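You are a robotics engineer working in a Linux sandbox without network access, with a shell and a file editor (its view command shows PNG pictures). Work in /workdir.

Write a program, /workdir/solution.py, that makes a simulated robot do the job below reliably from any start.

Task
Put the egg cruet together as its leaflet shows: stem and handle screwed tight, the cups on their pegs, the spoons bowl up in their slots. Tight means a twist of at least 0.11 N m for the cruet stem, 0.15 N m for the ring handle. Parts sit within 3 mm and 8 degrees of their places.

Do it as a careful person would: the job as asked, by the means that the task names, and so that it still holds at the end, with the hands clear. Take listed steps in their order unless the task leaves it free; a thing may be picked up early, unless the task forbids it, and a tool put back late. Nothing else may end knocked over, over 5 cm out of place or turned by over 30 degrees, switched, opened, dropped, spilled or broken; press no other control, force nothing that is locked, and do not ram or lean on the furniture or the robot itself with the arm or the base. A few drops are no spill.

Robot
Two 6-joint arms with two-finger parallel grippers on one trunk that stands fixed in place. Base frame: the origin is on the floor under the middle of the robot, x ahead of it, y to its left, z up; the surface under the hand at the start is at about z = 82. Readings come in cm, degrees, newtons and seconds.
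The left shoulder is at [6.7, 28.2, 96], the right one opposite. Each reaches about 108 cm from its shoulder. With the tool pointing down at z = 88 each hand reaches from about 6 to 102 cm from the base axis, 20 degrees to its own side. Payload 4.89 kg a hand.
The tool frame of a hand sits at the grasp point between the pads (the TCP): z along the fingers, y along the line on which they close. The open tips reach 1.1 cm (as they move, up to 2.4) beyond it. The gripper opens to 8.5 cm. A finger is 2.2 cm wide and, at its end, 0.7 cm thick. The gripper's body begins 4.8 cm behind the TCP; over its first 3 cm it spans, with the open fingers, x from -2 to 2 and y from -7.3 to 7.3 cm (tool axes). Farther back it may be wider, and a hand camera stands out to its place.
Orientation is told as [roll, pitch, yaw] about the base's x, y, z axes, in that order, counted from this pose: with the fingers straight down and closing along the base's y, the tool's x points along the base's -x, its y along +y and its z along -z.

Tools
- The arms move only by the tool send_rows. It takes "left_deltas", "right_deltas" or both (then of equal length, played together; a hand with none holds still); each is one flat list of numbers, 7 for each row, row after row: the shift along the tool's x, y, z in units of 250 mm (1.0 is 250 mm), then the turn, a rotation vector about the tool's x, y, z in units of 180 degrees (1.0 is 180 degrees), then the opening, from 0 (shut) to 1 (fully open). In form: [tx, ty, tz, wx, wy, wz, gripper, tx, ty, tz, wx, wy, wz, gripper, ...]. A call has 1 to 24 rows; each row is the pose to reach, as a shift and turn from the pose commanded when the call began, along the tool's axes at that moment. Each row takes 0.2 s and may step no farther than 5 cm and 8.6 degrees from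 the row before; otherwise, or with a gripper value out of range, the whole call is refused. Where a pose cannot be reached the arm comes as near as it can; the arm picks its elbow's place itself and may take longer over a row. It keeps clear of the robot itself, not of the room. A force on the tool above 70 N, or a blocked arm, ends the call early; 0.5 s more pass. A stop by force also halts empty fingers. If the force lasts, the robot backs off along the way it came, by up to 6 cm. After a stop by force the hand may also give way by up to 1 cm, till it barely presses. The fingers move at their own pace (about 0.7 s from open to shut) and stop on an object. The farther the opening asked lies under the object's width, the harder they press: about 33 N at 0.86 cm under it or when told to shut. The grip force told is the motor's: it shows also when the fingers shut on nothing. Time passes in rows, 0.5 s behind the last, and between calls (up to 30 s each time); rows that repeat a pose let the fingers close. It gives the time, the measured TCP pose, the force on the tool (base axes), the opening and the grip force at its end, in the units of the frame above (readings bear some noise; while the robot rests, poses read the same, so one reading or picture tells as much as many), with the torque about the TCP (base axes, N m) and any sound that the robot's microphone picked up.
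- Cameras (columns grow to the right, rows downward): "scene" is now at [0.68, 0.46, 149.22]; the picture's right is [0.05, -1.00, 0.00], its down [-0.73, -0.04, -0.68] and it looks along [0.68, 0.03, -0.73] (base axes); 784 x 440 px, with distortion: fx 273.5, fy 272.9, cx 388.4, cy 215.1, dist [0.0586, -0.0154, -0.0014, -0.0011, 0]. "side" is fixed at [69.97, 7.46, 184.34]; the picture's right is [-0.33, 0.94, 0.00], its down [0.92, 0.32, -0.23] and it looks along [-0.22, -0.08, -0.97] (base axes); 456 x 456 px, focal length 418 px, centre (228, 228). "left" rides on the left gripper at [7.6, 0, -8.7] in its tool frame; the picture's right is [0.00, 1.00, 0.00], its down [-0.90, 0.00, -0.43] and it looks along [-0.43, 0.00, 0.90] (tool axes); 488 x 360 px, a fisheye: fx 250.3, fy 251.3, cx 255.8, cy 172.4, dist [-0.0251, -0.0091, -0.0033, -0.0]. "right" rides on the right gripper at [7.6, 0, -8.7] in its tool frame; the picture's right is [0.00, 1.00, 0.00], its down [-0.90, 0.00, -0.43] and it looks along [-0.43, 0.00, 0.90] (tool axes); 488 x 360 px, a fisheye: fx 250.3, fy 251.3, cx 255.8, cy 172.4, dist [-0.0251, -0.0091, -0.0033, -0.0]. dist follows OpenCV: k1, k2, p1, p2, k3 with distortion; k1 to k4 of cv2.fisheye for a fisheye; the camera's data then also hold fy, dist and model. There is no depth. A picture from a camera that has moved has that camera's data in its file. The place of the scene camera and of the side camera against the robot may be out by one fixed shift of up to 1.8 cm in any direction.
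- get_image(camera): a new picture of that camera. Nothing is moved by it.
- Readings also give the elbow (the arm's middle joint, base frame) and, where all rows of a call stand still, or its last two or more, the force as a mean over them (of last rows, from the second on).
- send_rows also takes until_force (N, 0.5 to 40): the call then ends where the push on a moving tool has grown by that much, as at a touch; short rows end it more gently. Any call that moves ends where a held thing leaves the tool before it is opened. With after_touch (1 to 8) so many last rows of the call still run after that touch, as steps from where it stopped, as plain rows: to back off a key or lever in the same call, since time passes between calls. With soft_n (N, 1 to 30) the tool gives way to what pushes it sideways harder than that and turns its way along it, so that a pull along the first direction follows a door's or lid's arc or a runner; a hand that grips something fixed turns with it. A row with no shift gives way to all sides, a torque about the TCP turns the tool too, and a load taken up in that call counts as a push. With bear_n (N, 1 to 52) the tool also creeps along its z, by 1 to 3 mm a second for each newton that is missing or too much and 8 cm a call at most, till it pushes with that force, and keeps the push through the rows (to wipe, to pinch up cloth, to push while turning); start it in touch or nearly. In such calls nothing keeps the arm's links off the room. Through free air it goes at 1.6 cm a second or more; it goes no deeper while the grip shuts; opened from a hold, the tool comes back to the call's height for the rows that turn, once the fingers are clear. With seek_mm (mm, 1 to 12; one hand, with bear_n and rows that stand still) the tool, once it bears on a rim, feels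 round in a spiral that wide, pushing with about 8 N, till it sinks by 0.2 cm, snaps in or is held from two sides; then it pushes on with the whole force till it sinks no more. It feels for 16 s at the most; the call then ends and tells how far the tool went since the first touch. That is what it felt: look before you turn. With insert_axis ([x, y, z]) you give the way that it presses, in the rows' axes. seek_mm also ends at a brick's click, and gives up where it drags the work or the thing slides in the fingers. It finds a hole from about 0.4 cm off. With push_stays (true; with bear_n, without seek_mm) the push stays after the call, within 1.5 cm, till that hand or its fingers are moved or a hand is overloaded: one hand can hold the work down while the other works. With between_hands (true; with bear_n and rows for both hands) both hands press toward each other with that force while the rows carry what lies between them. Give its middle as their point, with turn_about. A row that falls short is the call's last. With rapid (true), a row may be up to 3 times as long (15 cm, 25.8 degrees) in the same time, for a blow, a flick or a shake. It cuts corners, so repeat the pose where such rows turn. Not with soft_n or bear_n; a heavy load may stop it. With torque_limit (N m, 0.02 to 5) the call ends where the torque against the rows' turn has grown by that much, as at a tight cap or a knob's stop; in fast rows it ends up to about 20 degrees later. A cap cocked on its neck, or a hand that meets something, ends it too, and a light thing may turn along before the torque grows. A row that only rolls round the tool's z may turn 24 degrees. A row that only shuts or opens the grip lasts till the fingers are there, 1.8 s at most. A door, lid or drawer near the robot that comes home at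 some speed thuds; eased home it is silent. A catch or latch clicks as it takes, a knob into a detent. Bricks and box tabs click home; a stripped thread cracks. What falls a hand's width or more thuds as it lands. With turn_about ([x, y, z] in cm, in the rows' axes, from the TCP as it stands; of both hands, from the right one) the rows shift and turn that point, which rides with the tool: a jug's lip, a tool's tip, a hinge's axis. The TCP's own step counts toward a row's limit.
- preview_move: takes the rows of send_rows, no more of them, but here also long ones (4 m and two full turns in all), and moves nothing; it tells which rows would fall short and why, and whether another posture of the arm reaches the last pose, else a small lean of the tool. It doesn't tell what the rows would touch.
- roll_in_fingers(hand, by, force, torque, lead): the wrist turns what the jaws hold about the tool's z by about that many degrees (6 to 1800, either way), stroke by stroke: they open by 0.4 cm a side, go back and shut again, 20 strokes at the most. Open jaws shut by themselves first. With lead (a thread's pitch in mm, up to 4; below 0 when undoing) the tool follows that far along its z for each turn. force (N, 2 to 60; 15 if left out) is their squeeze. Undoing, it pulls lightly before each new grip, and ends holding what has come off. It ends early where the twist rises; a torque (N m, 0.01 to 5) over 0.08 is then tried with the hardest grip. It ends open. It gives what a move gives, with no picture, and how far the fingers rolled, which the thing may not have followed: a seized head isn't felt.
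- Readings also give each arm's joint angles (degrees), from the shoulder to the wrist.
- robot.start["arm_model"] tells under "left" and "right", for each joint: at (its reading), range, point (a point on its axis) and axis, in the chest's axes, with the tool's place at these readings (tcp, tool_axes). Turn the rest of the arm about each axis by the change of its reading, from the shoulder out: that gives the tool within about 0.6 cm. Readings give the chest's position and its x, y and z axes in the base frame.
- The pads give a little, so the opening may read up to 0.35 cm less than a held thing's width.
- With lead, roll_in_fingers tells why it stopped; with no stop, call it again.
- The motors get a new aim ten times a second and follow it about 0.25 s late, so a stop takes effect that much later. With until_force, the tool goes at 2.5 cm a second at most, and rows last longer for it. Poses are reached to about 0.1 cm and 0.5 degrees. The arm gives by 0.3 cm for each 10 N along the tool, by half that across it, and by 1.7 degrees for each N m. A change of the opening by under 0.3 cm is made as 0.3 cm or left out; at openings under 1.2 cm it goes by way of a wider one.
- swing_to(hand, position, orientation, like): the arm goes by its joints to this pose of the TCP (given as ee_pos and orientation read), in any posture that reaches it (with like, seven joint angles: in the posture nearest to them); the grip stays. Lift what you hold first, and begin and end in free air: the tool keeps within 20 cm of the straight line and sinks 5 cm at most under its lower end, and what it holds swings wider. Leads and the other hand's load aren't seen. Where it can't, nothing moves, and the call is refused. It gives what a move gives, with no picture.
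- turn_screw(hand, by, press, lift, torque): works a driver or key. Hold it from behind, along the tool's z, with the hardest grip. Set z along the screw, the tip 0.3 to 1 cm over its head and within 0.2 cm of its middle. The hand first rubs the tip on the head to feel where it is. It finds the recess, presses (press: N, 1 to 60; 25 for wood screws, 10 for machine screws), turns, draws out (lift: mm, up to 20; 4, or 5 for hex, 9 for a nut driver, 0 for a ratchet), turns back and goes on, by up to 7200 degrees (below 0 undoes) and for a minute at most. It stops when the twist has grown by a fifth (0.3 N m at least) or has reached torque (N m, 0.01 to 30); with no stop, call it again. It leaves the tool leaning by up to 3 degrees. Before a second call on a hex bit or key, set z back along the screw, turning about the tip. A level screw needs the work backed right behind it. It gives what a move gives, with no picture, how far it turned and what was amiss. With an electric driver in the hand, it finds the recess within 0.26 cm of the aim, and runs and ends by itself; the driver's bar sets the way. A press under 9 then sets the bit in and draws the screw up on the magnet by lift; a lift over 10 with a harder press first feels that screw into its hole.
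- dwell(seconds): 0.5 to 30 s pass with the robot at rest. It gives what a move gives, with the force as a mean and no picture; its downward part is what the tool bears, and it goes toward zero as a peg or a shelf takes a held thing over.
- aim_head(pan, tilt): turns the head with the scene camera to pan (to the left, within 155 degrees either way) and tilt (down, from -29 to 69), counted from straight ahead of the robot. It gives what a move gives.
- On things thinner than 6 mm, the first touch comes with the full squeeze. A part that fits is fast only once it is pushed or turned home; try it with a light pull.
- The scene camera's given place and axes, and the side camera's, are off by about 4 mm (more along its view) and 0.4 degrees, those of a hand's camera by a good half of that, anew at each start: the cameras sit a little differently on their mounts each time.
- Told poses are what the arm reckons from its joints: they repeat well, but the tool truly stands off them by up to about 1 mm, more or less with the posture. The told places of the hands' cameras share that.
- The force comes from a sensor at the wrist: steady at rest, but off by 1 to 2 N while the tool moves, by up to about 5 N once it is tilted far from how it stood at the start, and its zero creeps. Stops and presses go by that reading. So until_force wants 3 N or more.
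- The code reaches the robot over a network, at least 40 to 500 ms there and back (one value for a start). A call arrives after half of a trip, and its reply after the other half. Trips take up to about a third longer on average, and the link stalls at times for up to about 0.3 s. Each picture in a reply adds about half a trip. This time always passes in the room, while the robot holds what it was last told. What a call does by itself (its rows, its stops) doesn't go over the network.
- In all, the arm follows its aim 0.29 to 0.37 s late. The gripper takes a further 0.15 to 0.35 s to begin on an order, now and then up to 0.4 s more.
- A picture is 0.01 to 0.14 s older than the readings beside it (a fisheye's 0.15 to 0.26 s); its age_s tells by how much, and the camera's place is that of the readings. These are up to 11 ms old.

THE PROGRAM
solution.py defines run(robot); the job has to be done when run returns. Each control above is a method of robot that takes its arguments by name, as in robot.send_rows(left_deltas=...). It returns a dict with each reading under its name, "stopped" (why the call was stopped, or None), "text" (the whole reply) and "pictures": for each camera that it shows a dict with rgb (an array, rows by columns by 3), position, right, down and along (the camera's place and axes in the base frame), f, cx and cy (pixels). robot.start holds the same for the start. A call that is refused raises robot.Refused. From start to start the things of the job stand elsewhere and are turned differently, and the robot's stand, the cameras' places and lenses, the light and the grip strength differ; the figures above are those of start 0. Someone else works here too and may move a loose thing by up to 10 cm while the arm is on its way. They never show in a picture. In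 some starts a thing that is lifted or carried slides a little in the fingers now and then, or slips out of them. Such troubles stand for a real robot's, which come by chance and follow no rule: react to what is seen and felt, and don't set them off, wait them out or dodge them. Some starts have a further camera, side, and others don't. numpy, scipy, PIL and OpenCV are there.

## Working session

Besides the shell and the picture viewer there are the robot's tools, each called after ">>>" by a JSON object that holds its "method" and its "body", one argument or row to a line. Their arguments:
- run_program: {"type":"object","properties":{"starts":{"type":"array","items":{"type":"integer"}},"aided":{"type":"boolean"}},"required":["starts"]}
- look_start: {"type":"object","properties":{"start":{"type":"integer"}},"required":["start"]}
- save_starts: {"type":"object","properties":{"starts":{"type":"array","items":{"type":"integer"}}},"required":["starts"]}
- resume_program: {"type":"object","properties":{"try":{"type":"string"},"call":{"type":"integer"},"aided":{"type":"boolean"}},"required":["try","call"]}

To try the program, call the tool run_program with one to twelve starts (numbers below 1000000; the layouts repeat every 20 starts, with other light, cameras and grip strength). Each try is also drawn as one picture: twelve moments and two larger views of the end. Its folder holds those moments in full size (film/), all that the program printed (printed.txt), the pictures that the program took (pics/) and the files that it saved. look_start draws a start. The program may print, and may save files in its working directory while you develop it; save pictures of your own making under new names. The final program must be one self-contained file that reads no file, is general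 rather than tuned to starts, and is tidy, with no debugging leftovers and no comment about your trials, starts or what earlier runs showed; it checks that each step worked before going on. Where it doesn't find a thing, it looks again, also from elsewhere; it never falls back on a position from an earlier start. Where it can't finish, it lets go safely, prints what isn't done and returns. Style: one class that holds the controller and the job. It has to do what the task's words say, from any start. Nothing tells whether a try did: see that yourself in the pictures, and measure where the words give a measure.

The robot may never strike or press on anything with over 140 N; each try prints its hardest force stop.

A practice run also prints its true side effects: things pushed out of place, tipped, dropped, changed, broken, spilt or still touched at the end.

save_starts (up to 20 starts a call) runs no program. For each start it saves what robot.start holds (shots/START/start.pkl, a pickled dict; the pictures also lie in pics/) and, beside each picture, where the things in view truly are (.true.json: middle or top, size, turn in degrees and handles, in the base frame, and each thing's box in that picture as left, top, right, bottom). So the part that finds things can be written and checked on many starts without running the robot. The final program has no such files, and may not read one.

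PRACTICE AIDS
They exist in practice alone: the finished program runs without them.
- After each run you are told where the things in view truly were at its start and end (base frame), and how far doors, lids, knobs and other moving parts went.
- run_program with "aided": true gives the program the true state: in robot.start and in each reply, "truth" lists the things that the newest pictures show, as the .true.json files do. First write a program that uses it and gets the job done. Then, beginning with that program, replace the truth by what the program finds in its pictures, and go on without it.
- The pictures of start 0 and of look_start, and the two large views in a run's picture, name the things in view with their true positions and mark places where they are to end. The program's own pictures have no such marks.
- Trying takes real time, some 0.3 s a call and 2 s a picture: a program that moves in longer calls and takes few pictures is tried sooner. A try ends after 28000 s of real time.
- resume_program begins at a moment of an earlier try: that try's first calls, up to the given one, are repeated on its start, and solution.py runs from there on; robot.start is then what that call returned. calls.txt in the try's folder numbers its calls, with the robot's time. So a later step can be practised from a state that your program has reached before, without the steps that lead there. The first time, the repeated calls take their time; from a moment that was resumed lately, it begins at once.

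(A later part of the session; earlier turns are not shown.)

```bash
cd /workdir/dev; cat p3_shape.py p4_parts.py
```

```text
# ---------------------------------------------------------------- shapes and their outlines

def circle(radius, count):
    a = np.linspace(0, 2 * np.pi, count, endpoint=False)
    return radius * np.c_[np.cos(a), np.sin(a), 0 * a], np.c_[-np.sin(a), np.cos(a), 0 * a]


def joined(corners):
    corners = np.array(corners, float)
    return list(zip(corners[:-1], corners[1:]))


def strokes(lines, step):
    """Points and tangents along straight lines, each given by its two ends."""
    points, tangents = [], []
    for a, b in np.array(lines, float):
        count = max(1, int(round(np.linalg.norm(b - a) / step)))
        points += [a + (b - a) * (i + 0.5) / count for i in range(count)]
        tangents += [unit(b - a)] * count
    return np.array(points), np.array(tangents)


def lathe(profile, rims=(), at=(0, 0, 0), axes=np.eye(3), step=0.15, grain=0.025):
    """A turned body. Its profile (radius, height) runs from below, round the outside, to the top.

    Rims are the numbers of the profile's corners that show as edges from any side. The axes may also stretch it.
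    """
    profile = np.array(profile, float)
    low = profile[:, 1].min()
    solid = np.zeros((int(np.ptp(profile[:, 1]) / grain) + 2, int(profile[:, 0].max() / grain) + 2), np.uint8)
    cv2.fillPoly(solid, [np.round((profile - [0, low]) / grain).astype(np.int32)], 1)
    solid = cv2.erode(np.pad(solid, 1), np.ones((3, 3)))[1:-1, 1:-1]
    slopes = unit(np.diff(profile, axis=0))
    hoops = []
    for i, (radius, height) in enumerate(profile[1:-1], 1):
        before, after = slopes[i - 1], slopes[i]
        if i in rims or before[0] * after[1] > before[1] * after[0]:
            out, tangents = circle(1.0, int(np.clip(2 * np.pi * radius / step, 12, 120)))
            faces = [(out * dz - Z * dr) * (i not in rims) for dr, dz in (before, after)]
            hoops.append(np.stack([out * radius + Z * height, tangents, *faces]))
    points, tangents = strokes(joined(np.insert(profile, 1, 0, axis=1)), step)
    rising = np.abs(tangents[:, 2]) > 0.1
    skin = np.vstack([circle(radius, int(16 * radius) + 1)[0] + Z * height
                      for radius, height in [*profile, *strokes(joined(profile), 0.5)[0]]])
    return Record(at=np.array(at, float), axes=axes, inward=np.linalg.inv(axes.T), solid=solid, low=low, grain=grain,
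                  hoops=np.hstack(hoops), flank=(points[rising], tangents[rising]), skin=at + skin @ axes.T)


def shape(bodies, lines=(), metal=SILVER, patch=None, grazing=21):
    """A part's look, from turned bodies and sharp straight edges.

    Its skin is a cloud of points on it; its patch are the points that have the colour of its metal. Edges do not count
    where they run within the grazing angle of the line of sight.
    """
    lines = strokes(lines, 0.12) if len(lines) else None
    skin = np.vstack([body.skin for body in bodies])
    skin = skin[np.unique(np.round(skin / 0.3), axis=0, return_index=True)[1]]
    return Record(bodies=bodies, lines=lines, skin=skin, metal=metal, patch=skin if patch is None else patch, grazing=grazing)


def outline(look, eye):
    """Points and tangents of the edges that an eye at this place in the part's frame sees."""
    found = [look.lines] if look.lines else []
    for body in look.bodies:
        sight = (eye - body.at) @ body.inward
        points, tangents, before, after = body.hoops
        edge = ((sight - points) * before).sum(1) * ((sight - points) * after).sum(1) <= 0
        edges = [(points[edge], tangents[edge])]
        points, slopes = body.flank
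        cos = (points[:, 0] + slopes[:, 0] / slopes[:, 2] * (sight[2] - points[:, 2])) / (np.hypot(*sight[:2]) + 1e-9)
        points, slopes, cos = (a[np.abs(cos) < 0.8] for a in (points, slopes, cos))
        for side in (1, -1):
            a = np.radians(bearing(sight)) + side * np.arccos(cos)
            out = np.c_[np.cos(a), np.sin(a), 0 * a]
            edges.append((out * points[:, :1] + Z * points[:, 2:], out * slopes[:, :1] + Z * slopes[:, 2:]))
        found += [(body.at + points @ body.axes.T, unit(tangents @ body.axes.T)) for points, tangents in edges]
    points, tangents = (np.vstack(a) for a in zip(*found))
    rays = unit(eye - points)
    probes = points[:, None] + rays[:, None] * np.geomspace(0.08, 9.0, 40)[:, None]
    seen = np.abs((rays * tangents).sum(1)) < np.cos(np.radians(look.grazing))
    for body in look.bodies:
        q = (probes - body.at) @ body.inward
        cell = np.stack([np.maximum(np.hypot(q[..., 0], q[..., 1]), 2 * body.grain), q[..., 2] - body.low], -1)
        seen &= ~sample(body.solid, cell / body.grain).any(1)
    return points[seen], tangents[seen]


def shift(direction, reach):
    """A freedom for fit: a shift of up to this far."""
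    return np.r_[unit(direction) * reach, 0, 0, 0]


def swing(axis, degrees, about=(0, 0, 0)):
    """A freedom for fit: a turn of up to this much, about a point given from the pose's own."""
    w = unit(axis) * np.radians(degrees)
    return np.r_[-np.cross(w, about), w]


def match(views, part, pose):
    """How well each view shows the part's outline at this pose, and the share of the outline that it could show.

    The outline is judged by its weaker directions, so that a straight edge of something else counts for little.
    """
    scores, shares = [], []
    for view in views:
        points, tangents = outline(part, (view.position - pose[0]) @ pose[1])
        pixels, normals = project_edges(view, place(pose, points), tangents @ pose[1].T)
        seen = sample(view.valid, pixels[None])[0]
        strength = np.clip(response(sample(view.field, pixels[None])[0], normals), -0.2, 1.2)
        direction = (np.arctan2(normals[:, 1], normals[:, 0]) % np.pi * 4 / np.pi).astype(int) % 4
        means = np.bincount(direction, strength, 4) / (np.bincount(direction, seen, 4) + 2)
        scores.append(np.sort(means)[:3].mean())
        shares.append(seen.mean())
    return np.array(scores), np.array(shares)


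def sheen(views, part, pose):
    """How much of the part's place has the colour of its metal."""
    pixels = [project(view, place(pose, part.patch))[None] for view in views]
    return (sum(sample(view.tints, at)[..., part.metal].sum() for view, at in zip(views, pixels))
            / (sum(sample(view.valid, at).sum() for view, at in zip(views, pixels)) + 0.2 * len(part.patch)))


def verdict(views, part, pose):
    scores, shares = match(views, part, pose)
    return float(scores @ shares / max(shares.sum(), 0.4 * len(views)))


def fit(views, part, pose, freedoms, scales=(1.0, 0.3, 0.1)):
    """The pose within these freedoms at which the part's outline best meets the views' edges, and its score."""
    point, axes = pose
    freedoms = np.array(freedoms)
    dice = np.random.default_rng(0)
    for scale in scales:
        pixels, normals, slopes = [], [], []
        for view in views:
            points, tangents = outline(part, (view.position - point) @ axes)
            arms = points @ axes.T
            pixel, normal = project_edges(view, point + arms, tangents @ axes.T)
            steps = freedoms[:, None, :3] + np.cross(freedoms[:, None, 3:], arms)
            pixels.append(pixel)
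            normals.append(normal)
            slopes.append(((project(view, point + arms + 0.01 * steps) - pixel) * normal).sum(-1) * 100 * scale)
        slopes = np.hstack(slopes)
        span = np.clip(np.abs(slopes).sum(0).max(), 2.0, 45.0)
        offsets = np.linspace(-span, span, 2 * int(min(4 * span, 50)) + 1)
        table = np.vstack([response(sample(view.field, pixel[:, None] + normal[:, None] * offsets[:, None]), normal[:, None])
                           for view, pixel, normal in zip(views, pixels, normals)])
        table = np.maximum(table, -0.2).astype(np.float32)
        rows = np.arange(len(table), dtype=np.float32)
        best, spread = np.zeros(len(freedoms)), np.full(len(freedoms), 0.6)
        for count in (150 * len(freedoms), 120, 80, 60, 60):
            trials = np.clip(best + spread * dice.standard_normal((count, len(freedoms))), -1, 1)
            trials[0] = best
            columns = (trials @ slopes + span) / (offsets[1] - offsets[0])
            worth = sample(table, np.stack([columns, np.broadcast_to(rows, columns.shape)], -1)).sum(1)
            elite = trials[np.argsort(-worth)[:8]]
            best, spread = elite[0], np.maximum(np.sqrt(((elite - elite[0]) ** 2).mean(0)), 0.3 * spread)
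        step = best * scale @ freedoms
        point, axes = point + step[:3], Rotation.from_rotvec(step[3:]).as_matrix() @ axes
    return (point, axes), verdict(views, part, (point, axes))


def plan_maps(views, middle, half, grain=0.15):
    """Returns a function that gives, for a height, the views' edges laid on that level plane and averaged."""
    xs, ys = (middle[i] + np.arange(-half[i], half[i], grain) for i in (0, 1))
    cache = {}

    def level(z):
        if z not in cache:
            grid = np.stack(np.broadcast_arrays(xs[None], ys[:, None], z), -1)
            total, weights = 0.0, 0.3
            for view in views:
                pixels = project(view, grid)
                weight = cv2.erode(sample(view.valid, pixels), np.ones((3, 3))) * unit(view.position - grid)[..., 2] ** 2
                layers = np.dstack([edge_field(sample(view.rgb, pixels), 0.8, 2.0), sample(view.tints, pixels)])
                total = total + layers * weight[..., None]
                weights = weights + weight
            cache[z] = cv2.split(cv2.GaussianBlur((total / weights[..., None]).astype(np.float32), (0, 0), 0.7))
        return cache[z]

    return Record(level=level, xs=xs, ys=ys, grain=grain, barred=np.zeros((len(ys), len(xs)), bool))


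def search(maps, part, rests, count, gap, colour=0.0):
    """The likeliest poses of a part, among these ways to rest (height, rotation), at least a gap apart.

    Its metal's colour counts this much beside its edges.
    """
    def gathered(layer, points, weights):
        cells = np.round(points[:, :2] / maps.grain).astype(int)
        size = np.abs(cells).max()
        kernel = np.zeros((2 * size + 1,) * 2, np.float32)
        np.add.at(kernel, (cells[:, 1] + size, cells[:, 0] + size), weights)
        return cv2.filter2D(layer, -1, kernel, borderType=cv2.BORDER_CONSTANT)

    best = np.full((len(maps.ys), len(maps.xs)), -9.0, np.float32)
    which, centres = np.zeros(best.shape, int), []
    for index, (z, axes) in enumerate(rests):
        centres.append(flat(axes @ part.skin.mean(0)))
        points, tangents = (a @ axes.T for a in outline(part, (40 * Z + 0.01 * X) @ axes))
        points = points - centres[-1]
        points, tangents = points[np.abs(tangents[:, 2]) < 0.5], unit(tangents[np.abs(tangents[:, 2]) < 0.5, :2])
        levels = np.round((points[:, 2] + z) / 0.6) * 0.6
        lengthwise = np.abs(tangents @ unit(axes[:2, 0])) > 0.7
        totals = np.zeros((2, *best.shape), np.float32)
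        for total, group in zip(totals, (lengthwise, ~lengthwise)):
            for height in np.unique(levels[group]):
                here = group & (levels == height)
                tx, ty = tangents[here].T
                for channel, weights in enumerate((ty * ty - tx * tx, -2 * tx * ty)):
                    total += gathered(maps.level(round(height, 1))[channel], points[here], weights / (group.sum() + 3))
        total = 0.8 * totals.min(0) + 0.2 * totals.max(0)
        patch = part.patch @ axes.T - centres[-1]
        levels = np.round((patch[:, 2] + z) / 0.6) * 0.6
        for height in np.unique(levels) if colour else ():
            total += gathered(maps.level(round(height, 1))[2 + part.metal], patch[levels == height], colour / len(patch))
        which[total > best] = index
        best = np.maximum(best, total)
    best[maps.barred] = -9.0
    poses = []
    for _ in range(count):
        j, i = np.unravel_index(best.argmax(), best.shape)
        z, axes = rests[which[j, i]]
        poses.append(([maps.xs[i], maps.ys[j], z] - centres[which[j, i]], axes))
        cv2.circle(best, (int(i), int(j)), int(gap / maps.grain), -9.0, -1)
    return poses



# ---------------------------------------------------------------- the parts

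BOARD_HEIGHT, BASE_HEIGHT, RACK_HEIGHT, PEG_CIRCLE, SLOT_CIRCLE = 0.95, 1.4, 1.6, 6.8, 3.8

BASE_DISC = shape([lathe([(0, -0.05), (9.0, 0), (0, 0)], [1])])
BASE_PINS = shape([lathe([(0, 0), (2.0, 0), (1.0, 1.2), (0.3, 1.2), (0.3, 2.3), (0, 2.3)], [1, 2, 4])]
                  + [lathe([(0, 0), (0.4, 0), (0.4, 1.0), (0, 1.0)], [1, 2], PEG_CIRCLE * heading(yaw))
                     for yaw in range(0, 360, 60)])
BASE = shape(BASE_DISC.bodies + BASE_PINS.bodies)


def pinch(height, bite, width, opening, spins=range(0, 360, 15)):
    """A way to grip a part: at this height on its axis, the finger tips this far beyond, the hand at these spins."""
    return Record(height=height, bite=bite, width=width, opening=opening, spins=spins)


def kind(name, look, pinches, seat, entry, count=1, period=0, tilts=(0, 90), guard=0.12, pegged=False, twist=0.0):
    """A kind of part; its frame has the origin at its foot and z along its axis.

    Its seat lies this high over the base's top, and it slides onto it by entry. It looks the same after a turn by period
    (0: round), comes to rest at these tilts, and the finger tips stay guard above its foot. Pegged parts wait sunk into
    a holder; a twist (N m) is what it is screwed to.
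    """
    return Record(name=name, look=look, pinches=pinches, seat=seat, entry=entry, count=count, period=period, tilts=tilts,
                  guard=guard, pegged=pegged, twist=twist, middle=Z * look.skin[:, 2].max() / 2)


STEM = kind("stem", shape([lathe(
    [(0, 0), (1.0, 0), (1.0, 0.7), (0.7, 1.3), (0.7, 3.0), (1.05, 3.5), (1.05, 6.2), (0.75, 6.7), (1.05, 7.25), (1.05, 7.5),
     (0.275, 7.5), (0.275, 11.5), (0, 11.5)], [9, 11])]),
    [pinch(5.4, 0.7, 2.08, 3.7)], seat=1.5, entry=0.8, pegged=True, twist=0.27)
CUP = kind("cup", shape([lathe(
    [(0, 0), (1.55, 0), (1.55, 0.1), (0.7, 0.5), (0.7, 1.4), (1.1, 1.55), (1.6, 2.1), (1.95, 2.9), (2.06, 3.7), (2.06, 5.2),
     (1.94, 5.2), (1.94, 5.1), (0, 5.1)], [9, 10], step=0.2)]),
    [pinch(4.0, 1.8, 4.1, 5.6)], seat=0.0, entry=1.0, count=6, tilts=(0, 83, 50, 180), guard=1.15)
PLATE = kind("plate", shape(
    [lathe([(0, 0), (4.78, 0), (4.78, 0.35), (1.2, 0.35), (1.2, 1.6), (0.33, 1.6), (0.33, 0)], [2, 3, 4, 5], step=0.25)],
    [line for yaw in range(0, 360, 60) for line in joined(
        [turn(Z, yaw) @ [SLOT_CIRCLE + 0.2 * a, 0.45 * b, 0.35] for a, b in ((1, 1), (-1, 1), (-1, -1), (1, -1), (1, 1))])]),
    [pinch(1.2, 0.7, 2.37, 3.9)], seat=8.7, entry=4.0, period=60, tilts=(0, 15), guard=0.5)
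COLLAR = kind("collar", shape([lathe(
    [(0.4, 0), (0.83, 0), (1.03, 0.18), (1.03, 1.22), (0.83, 1.4), (0.4, 1.4), (0.4, 0)], [5], step=0.1)], metal=GILT),
    [pinch(0.8, 0.6, 2.04, 3.5)], seat=10.3, entry=2.4, guard=0.2)
HANDLE = kind("handle", shape([
    lathe([(0, 0), (0.9, 0), (0.9, 1.25), (0.6, 1.9), (0, 1.9)], [1], step=0.08),
    lathe([(1.61 + 0.35 * np.cos(a), 0.35 * np.sin(a)) for a in np.radians(range(0, 391, 30))], at=(0, 0, 3.78), axes=turn(X, 90), step=0.2)]),
    [pinch(4.8, 1.7, 0.74, 2.6, (0, 180)), pinch(3.8, 1.1, 3.88, 5.5, (90, 270))],
    seat=12.1, entry=0.6, period=180, tilts=(0, 97), guard=-0.08, pegged=True, twist=0.21)
SPOON = kind("spoon", shape([
    lathe([(np.sin(a), -1.54 * np.cos(a)) for a in np.linspace(0, np.pi, 25)], at=(0, 0.22, 8.51), axes=np.diag([1, 0.2, 1]), step=0.1),
    lathe([(0, 0), (0.13, 0.04), (0.24, 0.16), (0.31, 0.34), (0.34, 0.55), (0.34, 6.64), (0.69, 6.64), (0.69, 7.04), (0, 7.04)],
          axes=np.diag([1, 0.34, 1]), step=0.12)],
    metal=GILT, patch=np.array([(x, 0.2, z) for x in (-0.45, 0, 0.45) for z in (7.9, 8.5, 9.1)]), grazing=11),
    [pinch(8.45, 1.15, 1.97, 2.8, (90, 270))], seat=2.5, entry=6.55, count=6, period=180, guard=-0.08, pegged=True)
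STEPS = (STEM, CUP, PLATE, COLLAR, HANDLE, SPOON)


def middle(kind, pose):
    return place(pose, kind.middle)


def standing(pose):
    return pose[1][2, 2] > 0.97


def tipped(yaw, tilt):
    return turn(Z, yaw) @ turn(X, tilt)


def resting(kind, spot, axes):
    """The pose of a part that rests with its middle over a spot of a level surface."""
    return spot - flat(axes @ kind.middle) - Z * (kind.look.skin @ axes[2]).min(), axes


def locate_base(views, look, near):
    """The base's pose near this one, turned from it by half a peg's pitch at most; None if the views do not show it."""
    if len(views) < 2:
        return None
    disc = search(plan_maps(views, near[0], (15, 15)), BASE_DISC, [(near[0][2], np.eye(3))], 1, 6)[0]
    point = fit(views, BASE_DISC, disc, [shift(X, 0.5), shift(Y, 0.5), shift(Z, 0.5)])[0][0]
    found = [fit(views, look, (point, near[1] @ turn(Z, yaw)), [swing(Z, 5)], (1,)) for yaw in range(-25, 30, 10)]
    found += [fit(views, look, near, [shift(X, 0.5), shift(Y, 0.5), swing(Z, 5)], (1.0, 0.3))]
    pose, score = fit(views, look, max(found, key=lambda candidate: candidate[1])[0],
                      [shift(X, 0.2), shift(Y, 0.2), shift(Z, 0.3), swing(Z, 2)])
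    return (at_height(pose[0], TABLE + BASE_HEIGHT), pose[1]) if score > 0.3 else None


def refine(views, kind, pose, reach, scales=(1.0, 0.3, 0.1)):
    """Fits a part to views, within about this far of a pose. Returns the pose and its score."""
    freedoms = [shift(X, reach), shift(Y, reach), shift(Z, min(reach, 0.15))]
    about, angle = pose[1] @ kind.middle, min(20.0, np.degrees(reach / kind.middle[2]))
    if abs(pose[1][2, 2]) > 0.99:
        return fit(views, kind.look, pose, freedoms + [swing(Z, 15 * reach)] * bool(kind.period), scales)
    freedoms += [swing(Z, angle, about)]
    pose = fit(views, kind.look, pose, freedoms, scales[:2])[0]
    freedoms += [swing(np.cross(Z, pose[1][:, 2]), angle, about)] + [swing(pose[1][:, 2], 40 * reach)] * bool(kind.period)
    return fit(views, kind.look, pose, freedoms, scales[1:])


def settle(views, kind, pose):
    """The best fit of a lying part near a pose, from starts that are turned, shifted and rolled."""
    point, (yaw, tilt) = middle(kind, pose), (bearing(pose[1][:, 2]) + 90, angle_between(pose[1][:, 2], Z))
    starts = [(yaw + off, tilt, 0, ahead) for off in (-25, 0, 25, 180) for ahead in (-1.2, 0, 1.2)]
    starts += [(yaw, 90, roll, 0) for roll in (-40, -28, -16, 16, 28, 40) if kind.period]
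    poses = [pose]
    for yaw, tilt, roll, ahead in starts:
        axes = tipped(yaw, tilt) @ turn(Z, roll)
        poses.append(refine(views, kind, (point + ahead * flat(axes[:, 2]) - axes @ kind.middle, axes), 0.7, (1.0, 0.3))[0])
    return refine(views, kind, max(poses, key=lambda pose: likeness(views, kind, pose)), 0.4)[0]


def without(views, clouds):
    """The views with these things, given as points on them, left out."""
    left = []
    for view in views:
        valid = np.ones_like(view.valid)
        for cloud in clouds:
            ahead = cloud[(cloud - view.position) @ view.axes[:, 2] > 1.0]
            if len(ahead):
                cv2.fillConvexPoly(valid, cv2.convexHull(np.round(project(view, ahead)).astype(np.int32)), 0)
        left.append(masked(view, cv2.erode(valid, np.ones((3, 3)))))
    return left


def colour_weight(kind, tilt):
    """How much a part's colour counts beside its edges: gilt is rare here, and lying parts show weak edges."""
    return 0.5 if kind.look.metal == GILT or tilt > 20 else 0.0


def likeness(views, kind, pose):
    colour = colour_weight(kind, angle_between(pose[1][:, 2], Z)) * (1.0 if standing(pose) else 0.5)
    return verdict(views, kind.look, pose) + colour * min(sheen(views, kind.look, pose), 0.4)


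def shown(views, part):
    """Whether one of the views shows a part at its pose, a gilt one also by its colour."""
    pose = refine(views, part.kind, part.pose, 0.2, (1.0, 0.3))[0] if views else None
    return any(likeness([view], part.kind, pose) > (0.48 if part.kind.look.metal == GILT else 0.3) for view in views)


def candidates(views, maps, kind, tilt, heights, count):
    """Likely poses of a part that rests at this tilt and one of these heights."""
    if tilt % 180:
        yaws = np.linspace(0, 360, int(max(24, 9 * kind.middle[2])), endpoint=False)
    else:
        yaws = np.linspace(0, kind.period, 12 if kind.period else 1, endpoint=False)
    found = []
    for height in heights:
        rests = [resting(kind, Z * (TABLE + height), tipped(yaw, tilt)) for yaw in yaws]
        for pose in search(maps, kind.look, [(point[2], axes) for point, axes in rests], count,
                           1.0 if tilt or kind is HANDLE else 2.0, colour_weight(kind, tilt)):
            found.append(refine(views, kind, pose, 0.5, (1.0, 0.3))[0])
    found.sort(key=lambda pose: -likeness(views, kind, pose))
    settled = []
    for pose in found if tilt % 180 else ():
        if len(settled) < 3 and all(apart(middle(kind, pose), middle(kind, other)) > 1.0 for other in settled):
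            settled.append(settle(views, kind, pose))
    return settled + found


def ranked(finds):
    return sorted(finds, key=lambda find: -find[0])


def rack_round(first, last):
    """Points on the rack whose outermost spoons hang here: its rail, its two posts and the two pegs in front of it."""
    length = apart(first, last)
    xs = np.linspace(-3.1, length + 3.1, 66)
    points = [(x, y, z) for x in xs for y in np.linspace(-1.5, 1.5, 8)
              for z in (np.arange(-0.4, 6.7, 0.5) if x in xs[[0, 3, -4, -1]] else (6.2, 6.6))]
    pegs = [circle(0.25, 5)[0] + (length / 2 + x, 9.5, z) for x in (0.5, 11.0) for z in (-0.4, 0.15)]
    return place((first, turn(Z, bearing(last - first))), np.vstack([points, *pegs]))


# ---------------------------------------------------------------- holding parts

def hold_of(kind, pose, grasp):
    """The tool's pose in the frame of a part that rests at this pose.

    Where the finger tips would strike what it rests on, the part is taken nearer to the pads' lowest corner.
    """
    up, pinch = pose[1][2], grasp.pinch
    spin = grasp.spin if standing(pose) else grasp.spin + wrap(bearing(up) - grasp.spin, 180)
    axes = pointing(spin, grasp.lean)
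    sideways, _, deep = np.abs(up @ axes) + 1e-6
    spare = pinch.height * up[2] - (kind.look.skin @ up).min() - kind.guard
    share = max(0.15, sideways / (sideways + 1.5 * deep))
    margin = min(1.1, max(share * spare, spare - pinch.bite * deep) / sideways)
    bite = min(pinch.bite, (spare - margin * sideways) / deep)
    contact = np.array([np.sign(up @ axes[:, 0]) * (margin - 1.1), 0, tip_reach(pinch.width) - bite])
    return Z * pinch.height - axes @ contact, axes


def grasps(kind, pose, steepest):
    """The ways to take a part with the fingers closing level and the tool leaning by at most this much.

    A spoon has to be held so that the camera sees its tip past its bowl.
    """
    found = []
    for pinch in kind.pinches:
        for spin in pinch.spins:
            if standing(pose) or abs(wrap(bearing(pose[1][2]) - spin, 180)) < (40 if kind.period else 7.6):
                for lean in range(-180, 180, 10):
                    grasp = Record(pinch=pinch, spin=spin, lean=lean)
                    grasp.hold = hold_of(kind, pose, grasp)
                    grasp.slant = angle_between(pose[1] @ grasp.hold[1][:, 2], -Z)
                    grasp.cost = 0.1 * max(0.0, 25 - angle_between(place(grasp.hold, CAMERA), Z)) * (kind is SPOON)
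                    found += [grasp] * bool(grasp.slant <= steepest and grasp.cost < 1.1)
    return sorted(found, key=lambda grasp: grasp.slant)


def stand_off(kind, hold):
    """How far the tool has to go back from this hold till the finger tips are well clear of the part."""
    return 3.9 - place(inverse(hold), kind.look.skin)[:, 2].min()


def lowest_tip(pose, width):
    return place(pose, np.array([(x, 0, tip_reach(width)) for x in (-1.1, 1.1)]))[:, 2].min()
```

```bash
cd /workdir/dev; cat p5_arm.py; cat dbg.py dbg2.py
```

```text
class Setback(Exception):
    """A step did not go as planned; the job can go on after a new look."""


class Cruet:
    def __init__(self, robot):
        self.robot = robot
        self.state = dict(robot.start)
        self.opening = dict.fromkeys(HANDS, FULL_WIDTH)
        self.aim = {hand: self.pose(hand) for hand in HANDS}
        self.told, self.mount, self.base = {}, {}, {}
        self.busy = None
        self.bench = None
        self.fixtures = {}
        self.parts = []
        self.held = None
        self.lost = []
        self.tried = []

    # ------------------------------------------------------------ moving

    def call(self, control, **arguments):
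        try:
            reply = getattr(self.robot, control)(**arguments)
        except self.robot.Refused as refusal:
            raise Setback(f"{control} was refused: {refusal}") from refusal
        self.state.update(reply)
        return reply

    def reading(self, hand, name):
        return np.array(self.state[f"{hand}_{name}"], float)

    def width(self, hand):
        return float(self.reading(hand, "gripper_width"))

    def pose(self, hand):
        turned = Rotation.from_euler("xyz", self.reading(hand, "orientation"), degrees=True)
        return self.reading(hand, "ee_pos"), turned.as_matrix() @ DOWN

    def play(self, hand, poses, **options):
        """Sends poses as rows and keeps track of the pose commanded. Tells whether one of the given stops ended them."""
        point, axes = self.aim[hand]
        poses = [eased(hand, pose, inverse(self.held.hold)[0] if self.held else 2 * Z) for pose in poses]
        rows = [[*((p - point) @ axes / 25), *(Rotation.from_matrix(axes.T @ a).as_rotvec() / np.pi),
                 self.opening[hand] / FULL_WIDTH] for p, a in poses]
        stopped = self.call("send_rows", **{hand + "_deltas": np.ravel(rows).tolist()}, **options)["stopped"]
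        aim, reached = poses[-1], self.pose(hand)
        if "bear_n" in options or "on the row's line" in (stopped or ""):
            way = axes[:, 2] if "bear_n" in options else unit(aim[0] - [(point,), *poses][-2][0])
            aim = aim[0] + way * ((reached[0] - aim[0]) @ way), aim[1]
        astray = np.linalg.norm(reached[0] - aim[0]) > 0.8 or not np.allclose(reached[1], aim[1], atol=0.06)
        self.aim[hand] = reached if astray or (stopped and "on the row's line" not in stopped) else aim
        if stopped and (not options or "left the tool" in stopped):
            raise Setback(stopped)
        return bool(stopped)

    def move(self, hand, *goals, step=4.5, swivel=7.5, **options):
        """Goes straight from goal to goal. Tells whether one of the given stops ended the move."""
        poses = [self.aim[hand]]
        for goal in goals:
            poses += between(hand, poses[-1], goal, step, swivel) + [goal] * (not options)
        return any(self.play(hand, poses[first:first + 24], **options) for first in range(1, len(poses), 24))

    def steer(self, hand, goal, tip, within):
        """Brings a point that rides with the tool right over its place. Returns where the TCP was sent for that.

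        The joints stick, so each correction is a hop.
        """
        point, axes = goal
        hop = 0.8 * Z + 0.4 * heading(posture(hand, goal).pan + 90)
        self.move(hand, goal, step=1.0)
        for _ in range(3):
            error = flat(place(goal, tip) - place(self.pose(hand), tip))
            if np.linalg.norm(error) < within:
                break
            point = point + 0.8 * error
            self.play(hand, [(point + hop, axes)] * 2 + [(point + 0.4 * Z, axes)] + [(point, axes)] * 2)
        return point

    def grip(self, hand, width):
        self.opening[hand] = width
        self.play(hand, [self.aim[hand]])
        return self.width(hand)

    def room(self, without=None):
        """All that stands in the way, as points."""
        clouds = [place(part.pose, part.kind.look.skin) for part in self.parts if part is not without]
        return cKDTree(np.vstack([self.fence(), *self.fixtures.values(), *clouds]))

    def fence(self):
        """The bounds of the work place: the bench is taken behind the parts and beyond the board."""
        if self.bench is None:
            return np.zeros((1, 3))
        known = np.vstack([np.zeros((1, 3))] + [place(compose(inverse(self.bench), part.pose), part.kind.look.skin)
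                                                for part in self.parts])
        wall = []
        for y in np.arange(-60.0, 60.0):
            x = max(9.5, known[np.abs(known[:, 1] - y) < 7, 0].max(initial=0) + 0.6)
            wall += [(x + (0.5 * z if z > 9 else 0), y, z) for z in range(30)]
        return place(self.bench, np.array(wall + [(x, y, 5) for x in range(-16, 10) for y in range(45, 60)]))

    def clearance(self, room, hand, pose, width, load=None):
        """How near the hand, its wrist and its load (points in the tool's frame) come to anything."""
        arm = posture(hand, pose)
        if not (-0.5 < arm.spare < 64 and -58 < arm.pan * SIDE[hand] < 80 and arm.joints[1, 0] > 14
                and 23 < arm.bend < 157 and abs(arm.roll) < 174.5):
            return -1.0
        near = room.data[room.query_ball_point(backed(pose, 8)[0], 14)]
        gaps = [gripper_gap(place(inverse(pose), near), width), room.query(arm.joints)[0].min() - 7.0,
                arm.joints[:, 2].min() - 8.0 - TABLE, place(pose, CAMERA)[2] - 4.0 - TABLE]
        if load is not None:
            load = place(pose, load)
            gaps += [room.query(load, distance_upper_bound=3.0)[0].min(), load[:, 2].min() - TABLE - 0.9]
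        return min(gaps)

    def ways(self, hand, start, goal):
        """Ways between two poses, as their corners: straight, over things or round their front."""
        yield [start, goal]
        for out, into in ((0, 0), (7, 0), (0, 7), (7, 7)):
            ends = backed(start, out), backed(goal, into)
            for rise in (0, 2.5, 5, 8, 12, 17, 23):
                height = max(point[2] for point, _ in ends) + rise
                tops = [within_reach(hand, (at_height(point, height), axes)) for point, axes in ends]
                yield [start, ends[0], *tops, ends[1], goal]
                if self.bench is not None:
                    ahead = self.bench[1][:, 0]
                    front = [(point - ahead * max((point - self.bench[0]) @ ahead + 19, 0), axes) for point, axes in tops]
                    yield [start, ends[0], tops[0], *front, tops[1], ends[1], goal]

    def route(self, hand, goal, room, width, load=None):
        """The corners of a short and clear way to a goal, or None."""
        start = self.aim[hand]
        least = min(1.0, *(self.clearance(room, hand, pose, width, load) - 0.1 for pose in (start, goal)))
        best, best_cost, gaps = None, np.inf, {}
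        for way in self.ways(hand, start, goal):
            legs = [(a, b) for a, b in zip(way, way[1:])
                    if np.linalg.norm(a[0] - b[0]) > 0.2 or not np.allclose(a[1], b[1], atol=0.01)] or [(start, goal)]
            cost = sum(np.linalg.norm(a[0] - b[0]) + 3 for a, b in legs)
            for pose in (pose for a, b in legs for pose in between(hand, a, b, 1.5, 8.0)):
                if cost >= best_cost:
                    break
                key = np.round(np.r_[pose[0], 30 * pose[1].ravel()], 1).tobytes()
                if key not in gaps:
                    gaps[key] = self.clearance(room, hand, pose, width, load)
                gap = gaps[key]
                cost += 8 * max(0.0, 2.0 - gap) + 150 * max(0.0, least - gap) if gap >= min(least, 0.25) else np.inf
            if cost < best_cost:
                best, best_cost = [b for a, b in legs], cost
        return best

    def travel(self, hand, goal, opening=None, held=None, hold=None):
        """Goes to a goal by a clear way, with the fingers going to this opening or with a part in this hold."""
        if self.busy != hand:
            other = HANDS[1 - HANDS.index(hand)]
            self.busy = other
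            self.park(other)
            self.busy = hand
        width = max(self.width(hand), opening or 0.0)
        load = place(inverse(hold), held.kind.look.skin[::3]) if held else None
        way = self.route(hand, goal, self.room(held), width, load)
        if way is None:
            raise Setback(f"no clear way for the {hand} hand")
        self.opening[hand] = opening or self.opening[hand]
        self.move(hand, *way)
        if np.linalg.norm(self.pose(hand)[0] - goal[0]) > 1.0:
            raise Setback(f"the {hand} hand fell short")

    def park(self, hand):
        self.travel(hand, (SHOULDER[hand] + [36, 18 * SIDE[hand], 16], pointing(0)))

    # ------------------------------------------------------------ looking

    def look(self, hand):
        """A picture of a hand's camera, at the camera's true place, with the gripper left out."""
        view = make_view(self.call("get_image", camera=hand)["pictures"][hand])
        point, axes = self.pose(hand)
        told = self.told.setdefault(hand, compose(inverse((point, axes)), (view.position, view.axes)))
        tool = point, view.axes @ told[1].T
        if hand not in self.mount or self.mount[hand].share < 0.7:
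            self.calibrate(hand, moved(view, *told))
        mount = self.mount[hand]
        view = moved(view, *compose(tool, (mount.position, mount.axes)))
        return masked(view, open_area(mount, self.width(hand)))

    def calibrate(self, hand, view):
        if self.width(hand) > FULL_WIDTH - 0.1:
            mount, mount.share = calibrate_mount(view)
            if hand not in self.mount or mount.share > self.mount[hand].share:
                self.mount[hand] = mount

    def observe(self, hand, spot, distance, yaws, opening=FULL_WIDTH):
        """Pictures of a spot from about this far, from those of these sides that the hand can get to."""
        room, views = self.room(), []
        for yaw in yaws:
            for lean, extra in ((0, 0), (0, 4), (12, 0), (12, 4), (0, 8), (25, 4), (12, 9), (25, 10), (35, 8)):
                axes = pointing(yaw, lean)
                pose = spot - axes @ (CAMERA + (distance + extra) * GAZE), axes
                if posture(hand, pose).spare > 1.5 and self.clearance(room, hand, pose, opening) > 2.0:
                    self.travel(hand, pose, opening)
                    views.append(self.look(hand))
                    break
        return views

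    def find_base(self):
        """Finds the base with the head's camera, then measures it with each hand."""
        pan, tilt = self.state["head pan, tilt"]
        for aside in (0, 20, -20, 45, -45):
            if aside:
                self.call("aim_head", pan=pan + aside, tilt=tilt)
            scene = make_view(self.call("get_image", camera="scene")["pictures"]["scene"])
            maps = plan_maps([scene], (68, 0), (42, 65), 0.3)
            found = [fit([scene], BASE_DISC, pose, [shift(X, 0.6), shift(Y, 0.6)], (1.0, 0.3))
                     for pose in search(maps, BASE_DISC, [(TABLE + BASE_HEIGHT, np.eye(3))], 3, 6)]
            (point, _), score = max(found, key=lambda candidate: candidate[1])
            if score > 0.3 and all(self.measure_base(hand, point) for hand in ("right", "left")):
                return
        raise Setback("the base is not to be seen")

    def measure_base(self, hand, near):
        self.observe(hand, at_height(near - 22 * X, TABLE), 30, [0])
        pose = locate_base(self.observe(hand, near, 26, [-60, 0, 60]), BASE, (near, np.eye(3)))
        if pose:
            self.base[hand] = pose
            self.fixtures["base"] = place(pose, BASE.skin)
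            self.bench = at_height(pose[0], TABLE), turn(Z, wrap(bearing(pose[1][:, 0]) - 30, 60))
        return bool(pose)


# ---------------------------------------------------------------- DEV ONLY
import pickle, traceback, time, functools
np.set_printoptions(suppress=True, precision=2, linewidth=220)
_log = open('log.txt', 'w')
_depth = [0]; _n = [0]


def log(*a):
    print(' ' * _depth[0] + ' '.join(str(x) for x in a), file=_log, flush=True)


def brief(v):
    if isinstance(v, tuple) and len(v) == 2 and isinstance(v[1], np.ndarray) and v[1].shape == (3, 3):
        return '<%s z%s x%s>' % (v[0], v[1][:, 2], v[1][:, 0])
    if isinstance(v, Record):
        if hasattr(v, 'rgb'): return 'view%s' % getattr(v, 'n', '')
        if hasattr(v, 'kind') and hasattr(v, 'pose'): return '%s@%s' % (v.kind.name, brief(v.pose))
        if hasattr(v, 'name'): return v.name
        return '{' + ' '.join('%s=%s' % (k, brief(x)) for k, x in vars(v).items()) + '}'
    if isinstance(v, (list, tuple)): return '[' + ','.join(brief(x) for x in v[:6]) + (',..%d' % len(v) if len(v) > 6 else '') + ']'
    if isinstance(v, float): return '%.2f' % v
    if isinstance(v, np.ndarray) and v.size > 9: return 'array'
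    return str(v)[:90]


def _trace(name):
    f = getattr(Cruet, name)
    def g(self, *a, **k):
        log('>', name, 't=%.0f' % self.state['t'], *map(brief, a), *('%s=%s' % (x, brief(y)) for x, y in k.items())); _depth[0] += 1
        try:
            r = f(self, *a, **k)
        except Exception as e:
            log('!!', name, type(e).__name__, str(e)[:200])
            if not isinstance(e, Setback) and not hasattr(e, 'seen'): e.seen = 1; log(traceback.format_exc())
            raise
        finally:
            _depth[0] -= 1
        if r is not None: log(' =', brief(r))
        return r
    setattr(Cruet, name, g)


def _wrap():
    call, look = Cruet.call, Cruet.look
    def call2(self, control, **a):
        r = call(self, control, **a)
        h = next((k[:-7] for k in a if k.endswith('_deltas')), None)
        if h:
            o = {k: v for k, v in a.items() if not k.endswith('_deltas')}
            log('. t=%.1f %s n=%d %s' % (r['t'], h[0], len(a[h + '_deltas']) // 7, o or ''), r[h + '_ee_pos'], r[h + '_orientation'], 'F', r[h + '_wrist_force'], 'Tz', r[h + '_ft_torque'][2], 'w', r[h + '_gripper_width'], ('STOP ' + r['stopped'][:150]) if r['stopped'] else '')
        for l in r['text'].split('\n'):
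            if any(w in l.lower() for w in ('thud', 'crack', 'click', 'sound', 'short', 'first touch')): log('. TEXT', l[:200])
        return r
    def look2(self, hand):
        v = look(self, hand); _n[0] += 1; v.n = _n[0]
        d = {k: x for k, x in vars(v).items() if k not in ('field', 'valid', 'tints')}
        d.update(valid=np.packbits(v.valid > 0.5), tool=self.pose(hand), hand=hand, truth=self.state.get('truth'), t=self.state['t'], width=self.state[hand + '_gripper_width'])
        d['rgb'] = cv2.imencode('.png', v.rgb)[1]
        pickle.dump(d, open('v%03d.pkl' % v.n, 'wb')); log('. view', v.n, hand, 'share %.2f' % self.mount[hand].share if v.n < 12 else '')
        return v
    Cruet.call, Cruet.look = call2, look2
    for name, f in list(vars(Cruet).items()):
        if callable(f) and name not in QUIET and not name.startswith('_'): _trace(name)
    global fit
    fit0 = fit
    def fit(views, part, pose, freedoms, scales=(1.0, 0.3, 0.1)):
        r = fit0(views, part, pose, freedoms, scales)
        if len(scales) > 2: log('. fit', brief(views), brief(r[0]), 'moved', r[0][0] - pose[0], 'score %.2f' % r[1], match(views, part, r[0])[0])
        return r


QUIET = {'ways', 'width', 'likeliest', 'call', 'reading', 'pose', 'play', 'move', 'grip', 'room', 'fence', 'clearance', 'route', 'look', 'calibrate', 'strain', 'seats', 'travel', 'park', 'missing', 'spot', 'lift', 'undone', 'stands', 'free_spot', 'advance', 'observe', 'detect', 'confirm', 'check_hold', 'seated', 'taken', 'nearer_hand', 'holds', 'scan', 'note', 'choose', 'plan', 'shown', 'note_rack', 'twist'}
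_wrap()


# ---------------------------------------------------------------- DEV ONLY: truth
NAMES = {'stem': 'cruet stem', 'cup': 'plated egg cup', 'plate': 'slotted spoon plate', 'collar': 'gilt collar', 'handle': 'ring handle', 'spoon': 'egg spoon'}
CAP = 1500; _me = []


def true_of(self, kind, pose, tag):
    ts = [t for t in self.state.get('truth') or [] if t['name'] == NAMES[kind.name]]
    if ts:
        m = middle(kind, pose); t = min(ts, key=lambda t: np.linalg.norm(m - t['centre']))
        log('. TRUE', tag, kind.name, 'true-model', t['centre'] - m, 'tilt %s/%.0f yaw %s/%.0f' % (t['tilt'], angle_between(pose[1][:, 2], Z), t['yaw'], bearing(pose[1][:, 0])))


def _wrap2():
    global shown
    shown0 = shown
    confirm, check, assemble, note, twist, inspect, advance = Cruet.confirm, Cruet.check_hold, Cruet.assemble, Cruet.note, Cruet.twist, Cruet.inspect, Cruet.advance
    call = Cruet.call
    def call2(self, control, **a):
        if self.state['t'] > CAP: raise TimeoutError
        return call(self, control, **a)
    Cruet.call = call2
    def confirm2(self, views, part, reach):
        try:
            pose = confirm(self, views, part, reach)
        except Setback:
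            true_of(self, part.kind, part.pose, 'lost'); raise
        log('. likeness %.2f last %.2f' % (likeness(views, part.kind, pose), likeness(views[-1:], part.kind, pose)))
        true_of(self, part.kind, pose, 'confirm'); return pose
    def check2(self, view, plan):
        hold = plan.hold
        pickle.dump((plan.part.kind.name, vars(plan.grasp.pinch), hold), open('h%03d.pkl' % _n[0], 'wb'))
        true_of(self, plan.part.kind, compose(self.pose(plan.hand), inverse(hold)), 'hold0')
        check(self, view, plan)
        if plan.hold is not hold: true_of(self, plan.part.kind, compose(self.pose(plan.hand), inverse(plan.hold)), 'hold1')
    def note2(self, kind, finds, enough):
        n = len(self.parts); r = note(self, kind, finds, enough)
        ts = [t for t in (self.robot.start.get('truth') or []) + (self.state.get('truth') or []) if t['name'] == NAMES[kind.name]]
        off = lambda pose: min([np.linalg.norm(middle(kind, pose) - t['centre']) for t in ts], default=-1)
        for p in self.parts[n:]:
            log('. found %.2f' % next(s for s, q in finds if q is p.pose), 'off %.2f' % off(p.pose), brief(p))
        rest = sorted(((s, q) for s, q in finds if not self.taken(middle(kind, q))), key=lambda f: -f[0])[:1]
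        for s, q in rest: log('. next %s %.2f off %.2f' % (kind.name, s, off(q)), brief(q))
        return r
    def shown2(views, part):
        if not views: return False
        pose = refine(views, part.kind, part.pose, 0.2, (1.0, 0.3))[0]
        log('. shown', part.kind.name, part.seat, np.array([likeness([view], part.kind, pose) for view in views]))
        true_of(_me[0], part.kind, part.pose, 'shown')
        return shown0(views, part)
    def twist2(self, hand, count):
        r = twist(self, hand, count); log('. twist %.3f' % r); return r
    def inspect2(self):
        before = self.base['right']; inspect(self); after = self.base['right']
        t = next((t for t in self.state.get('truth') or [] if 'base' in t['name']), None)
        log('. base moved', after[0] - before[0], 'turned %.1f' % bearing((before[1].T @ after[1])[:, 0]), t and 'true-model %s yaw %.1f' % ((t['centre'] - after[0])[:2], wrap(t['yaw'] - bearing(after[1][:, 0]), 60)))
    def assemble2(self):
        pickle.dump(self.robot.start.get('truth'), open('truth.pkl', 'wb'))
        _me.append(self)
        try:
            assemble(self)
        except TimeoutError:
            print('CAP', [k.name for k in self.undone()], len(self.seated(SPOON)))
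        except Exception as e:
            print('CRASH', repr(e)[:100])
        print('t=%.0f' % self.state['t'])
    Cruet.confirm, Cruet.check_hold, Cruet.assemble, Cruet.note, shown, Cruet.twist, Cruet.inspect = confirm2, check2, assemble2, note2, shown2, twist2, inspect2


_wrap2()


def _wrap3():
    stock = Cruet.take_stock
    def stock2(self):
        stock(self)
        pickle.dump(dict(parts=[(p.kind.name, p.pose) for p in self.parts], base=self.base, bench=self.bench, fixtures=self.fixtures, state={k: v for k, v in self.state.items() if k not in ('pictures', 'arm_model')}), open('stock.pkl', 'wb'))
    Cruet.take_stock = stock2


_wrap3()
```

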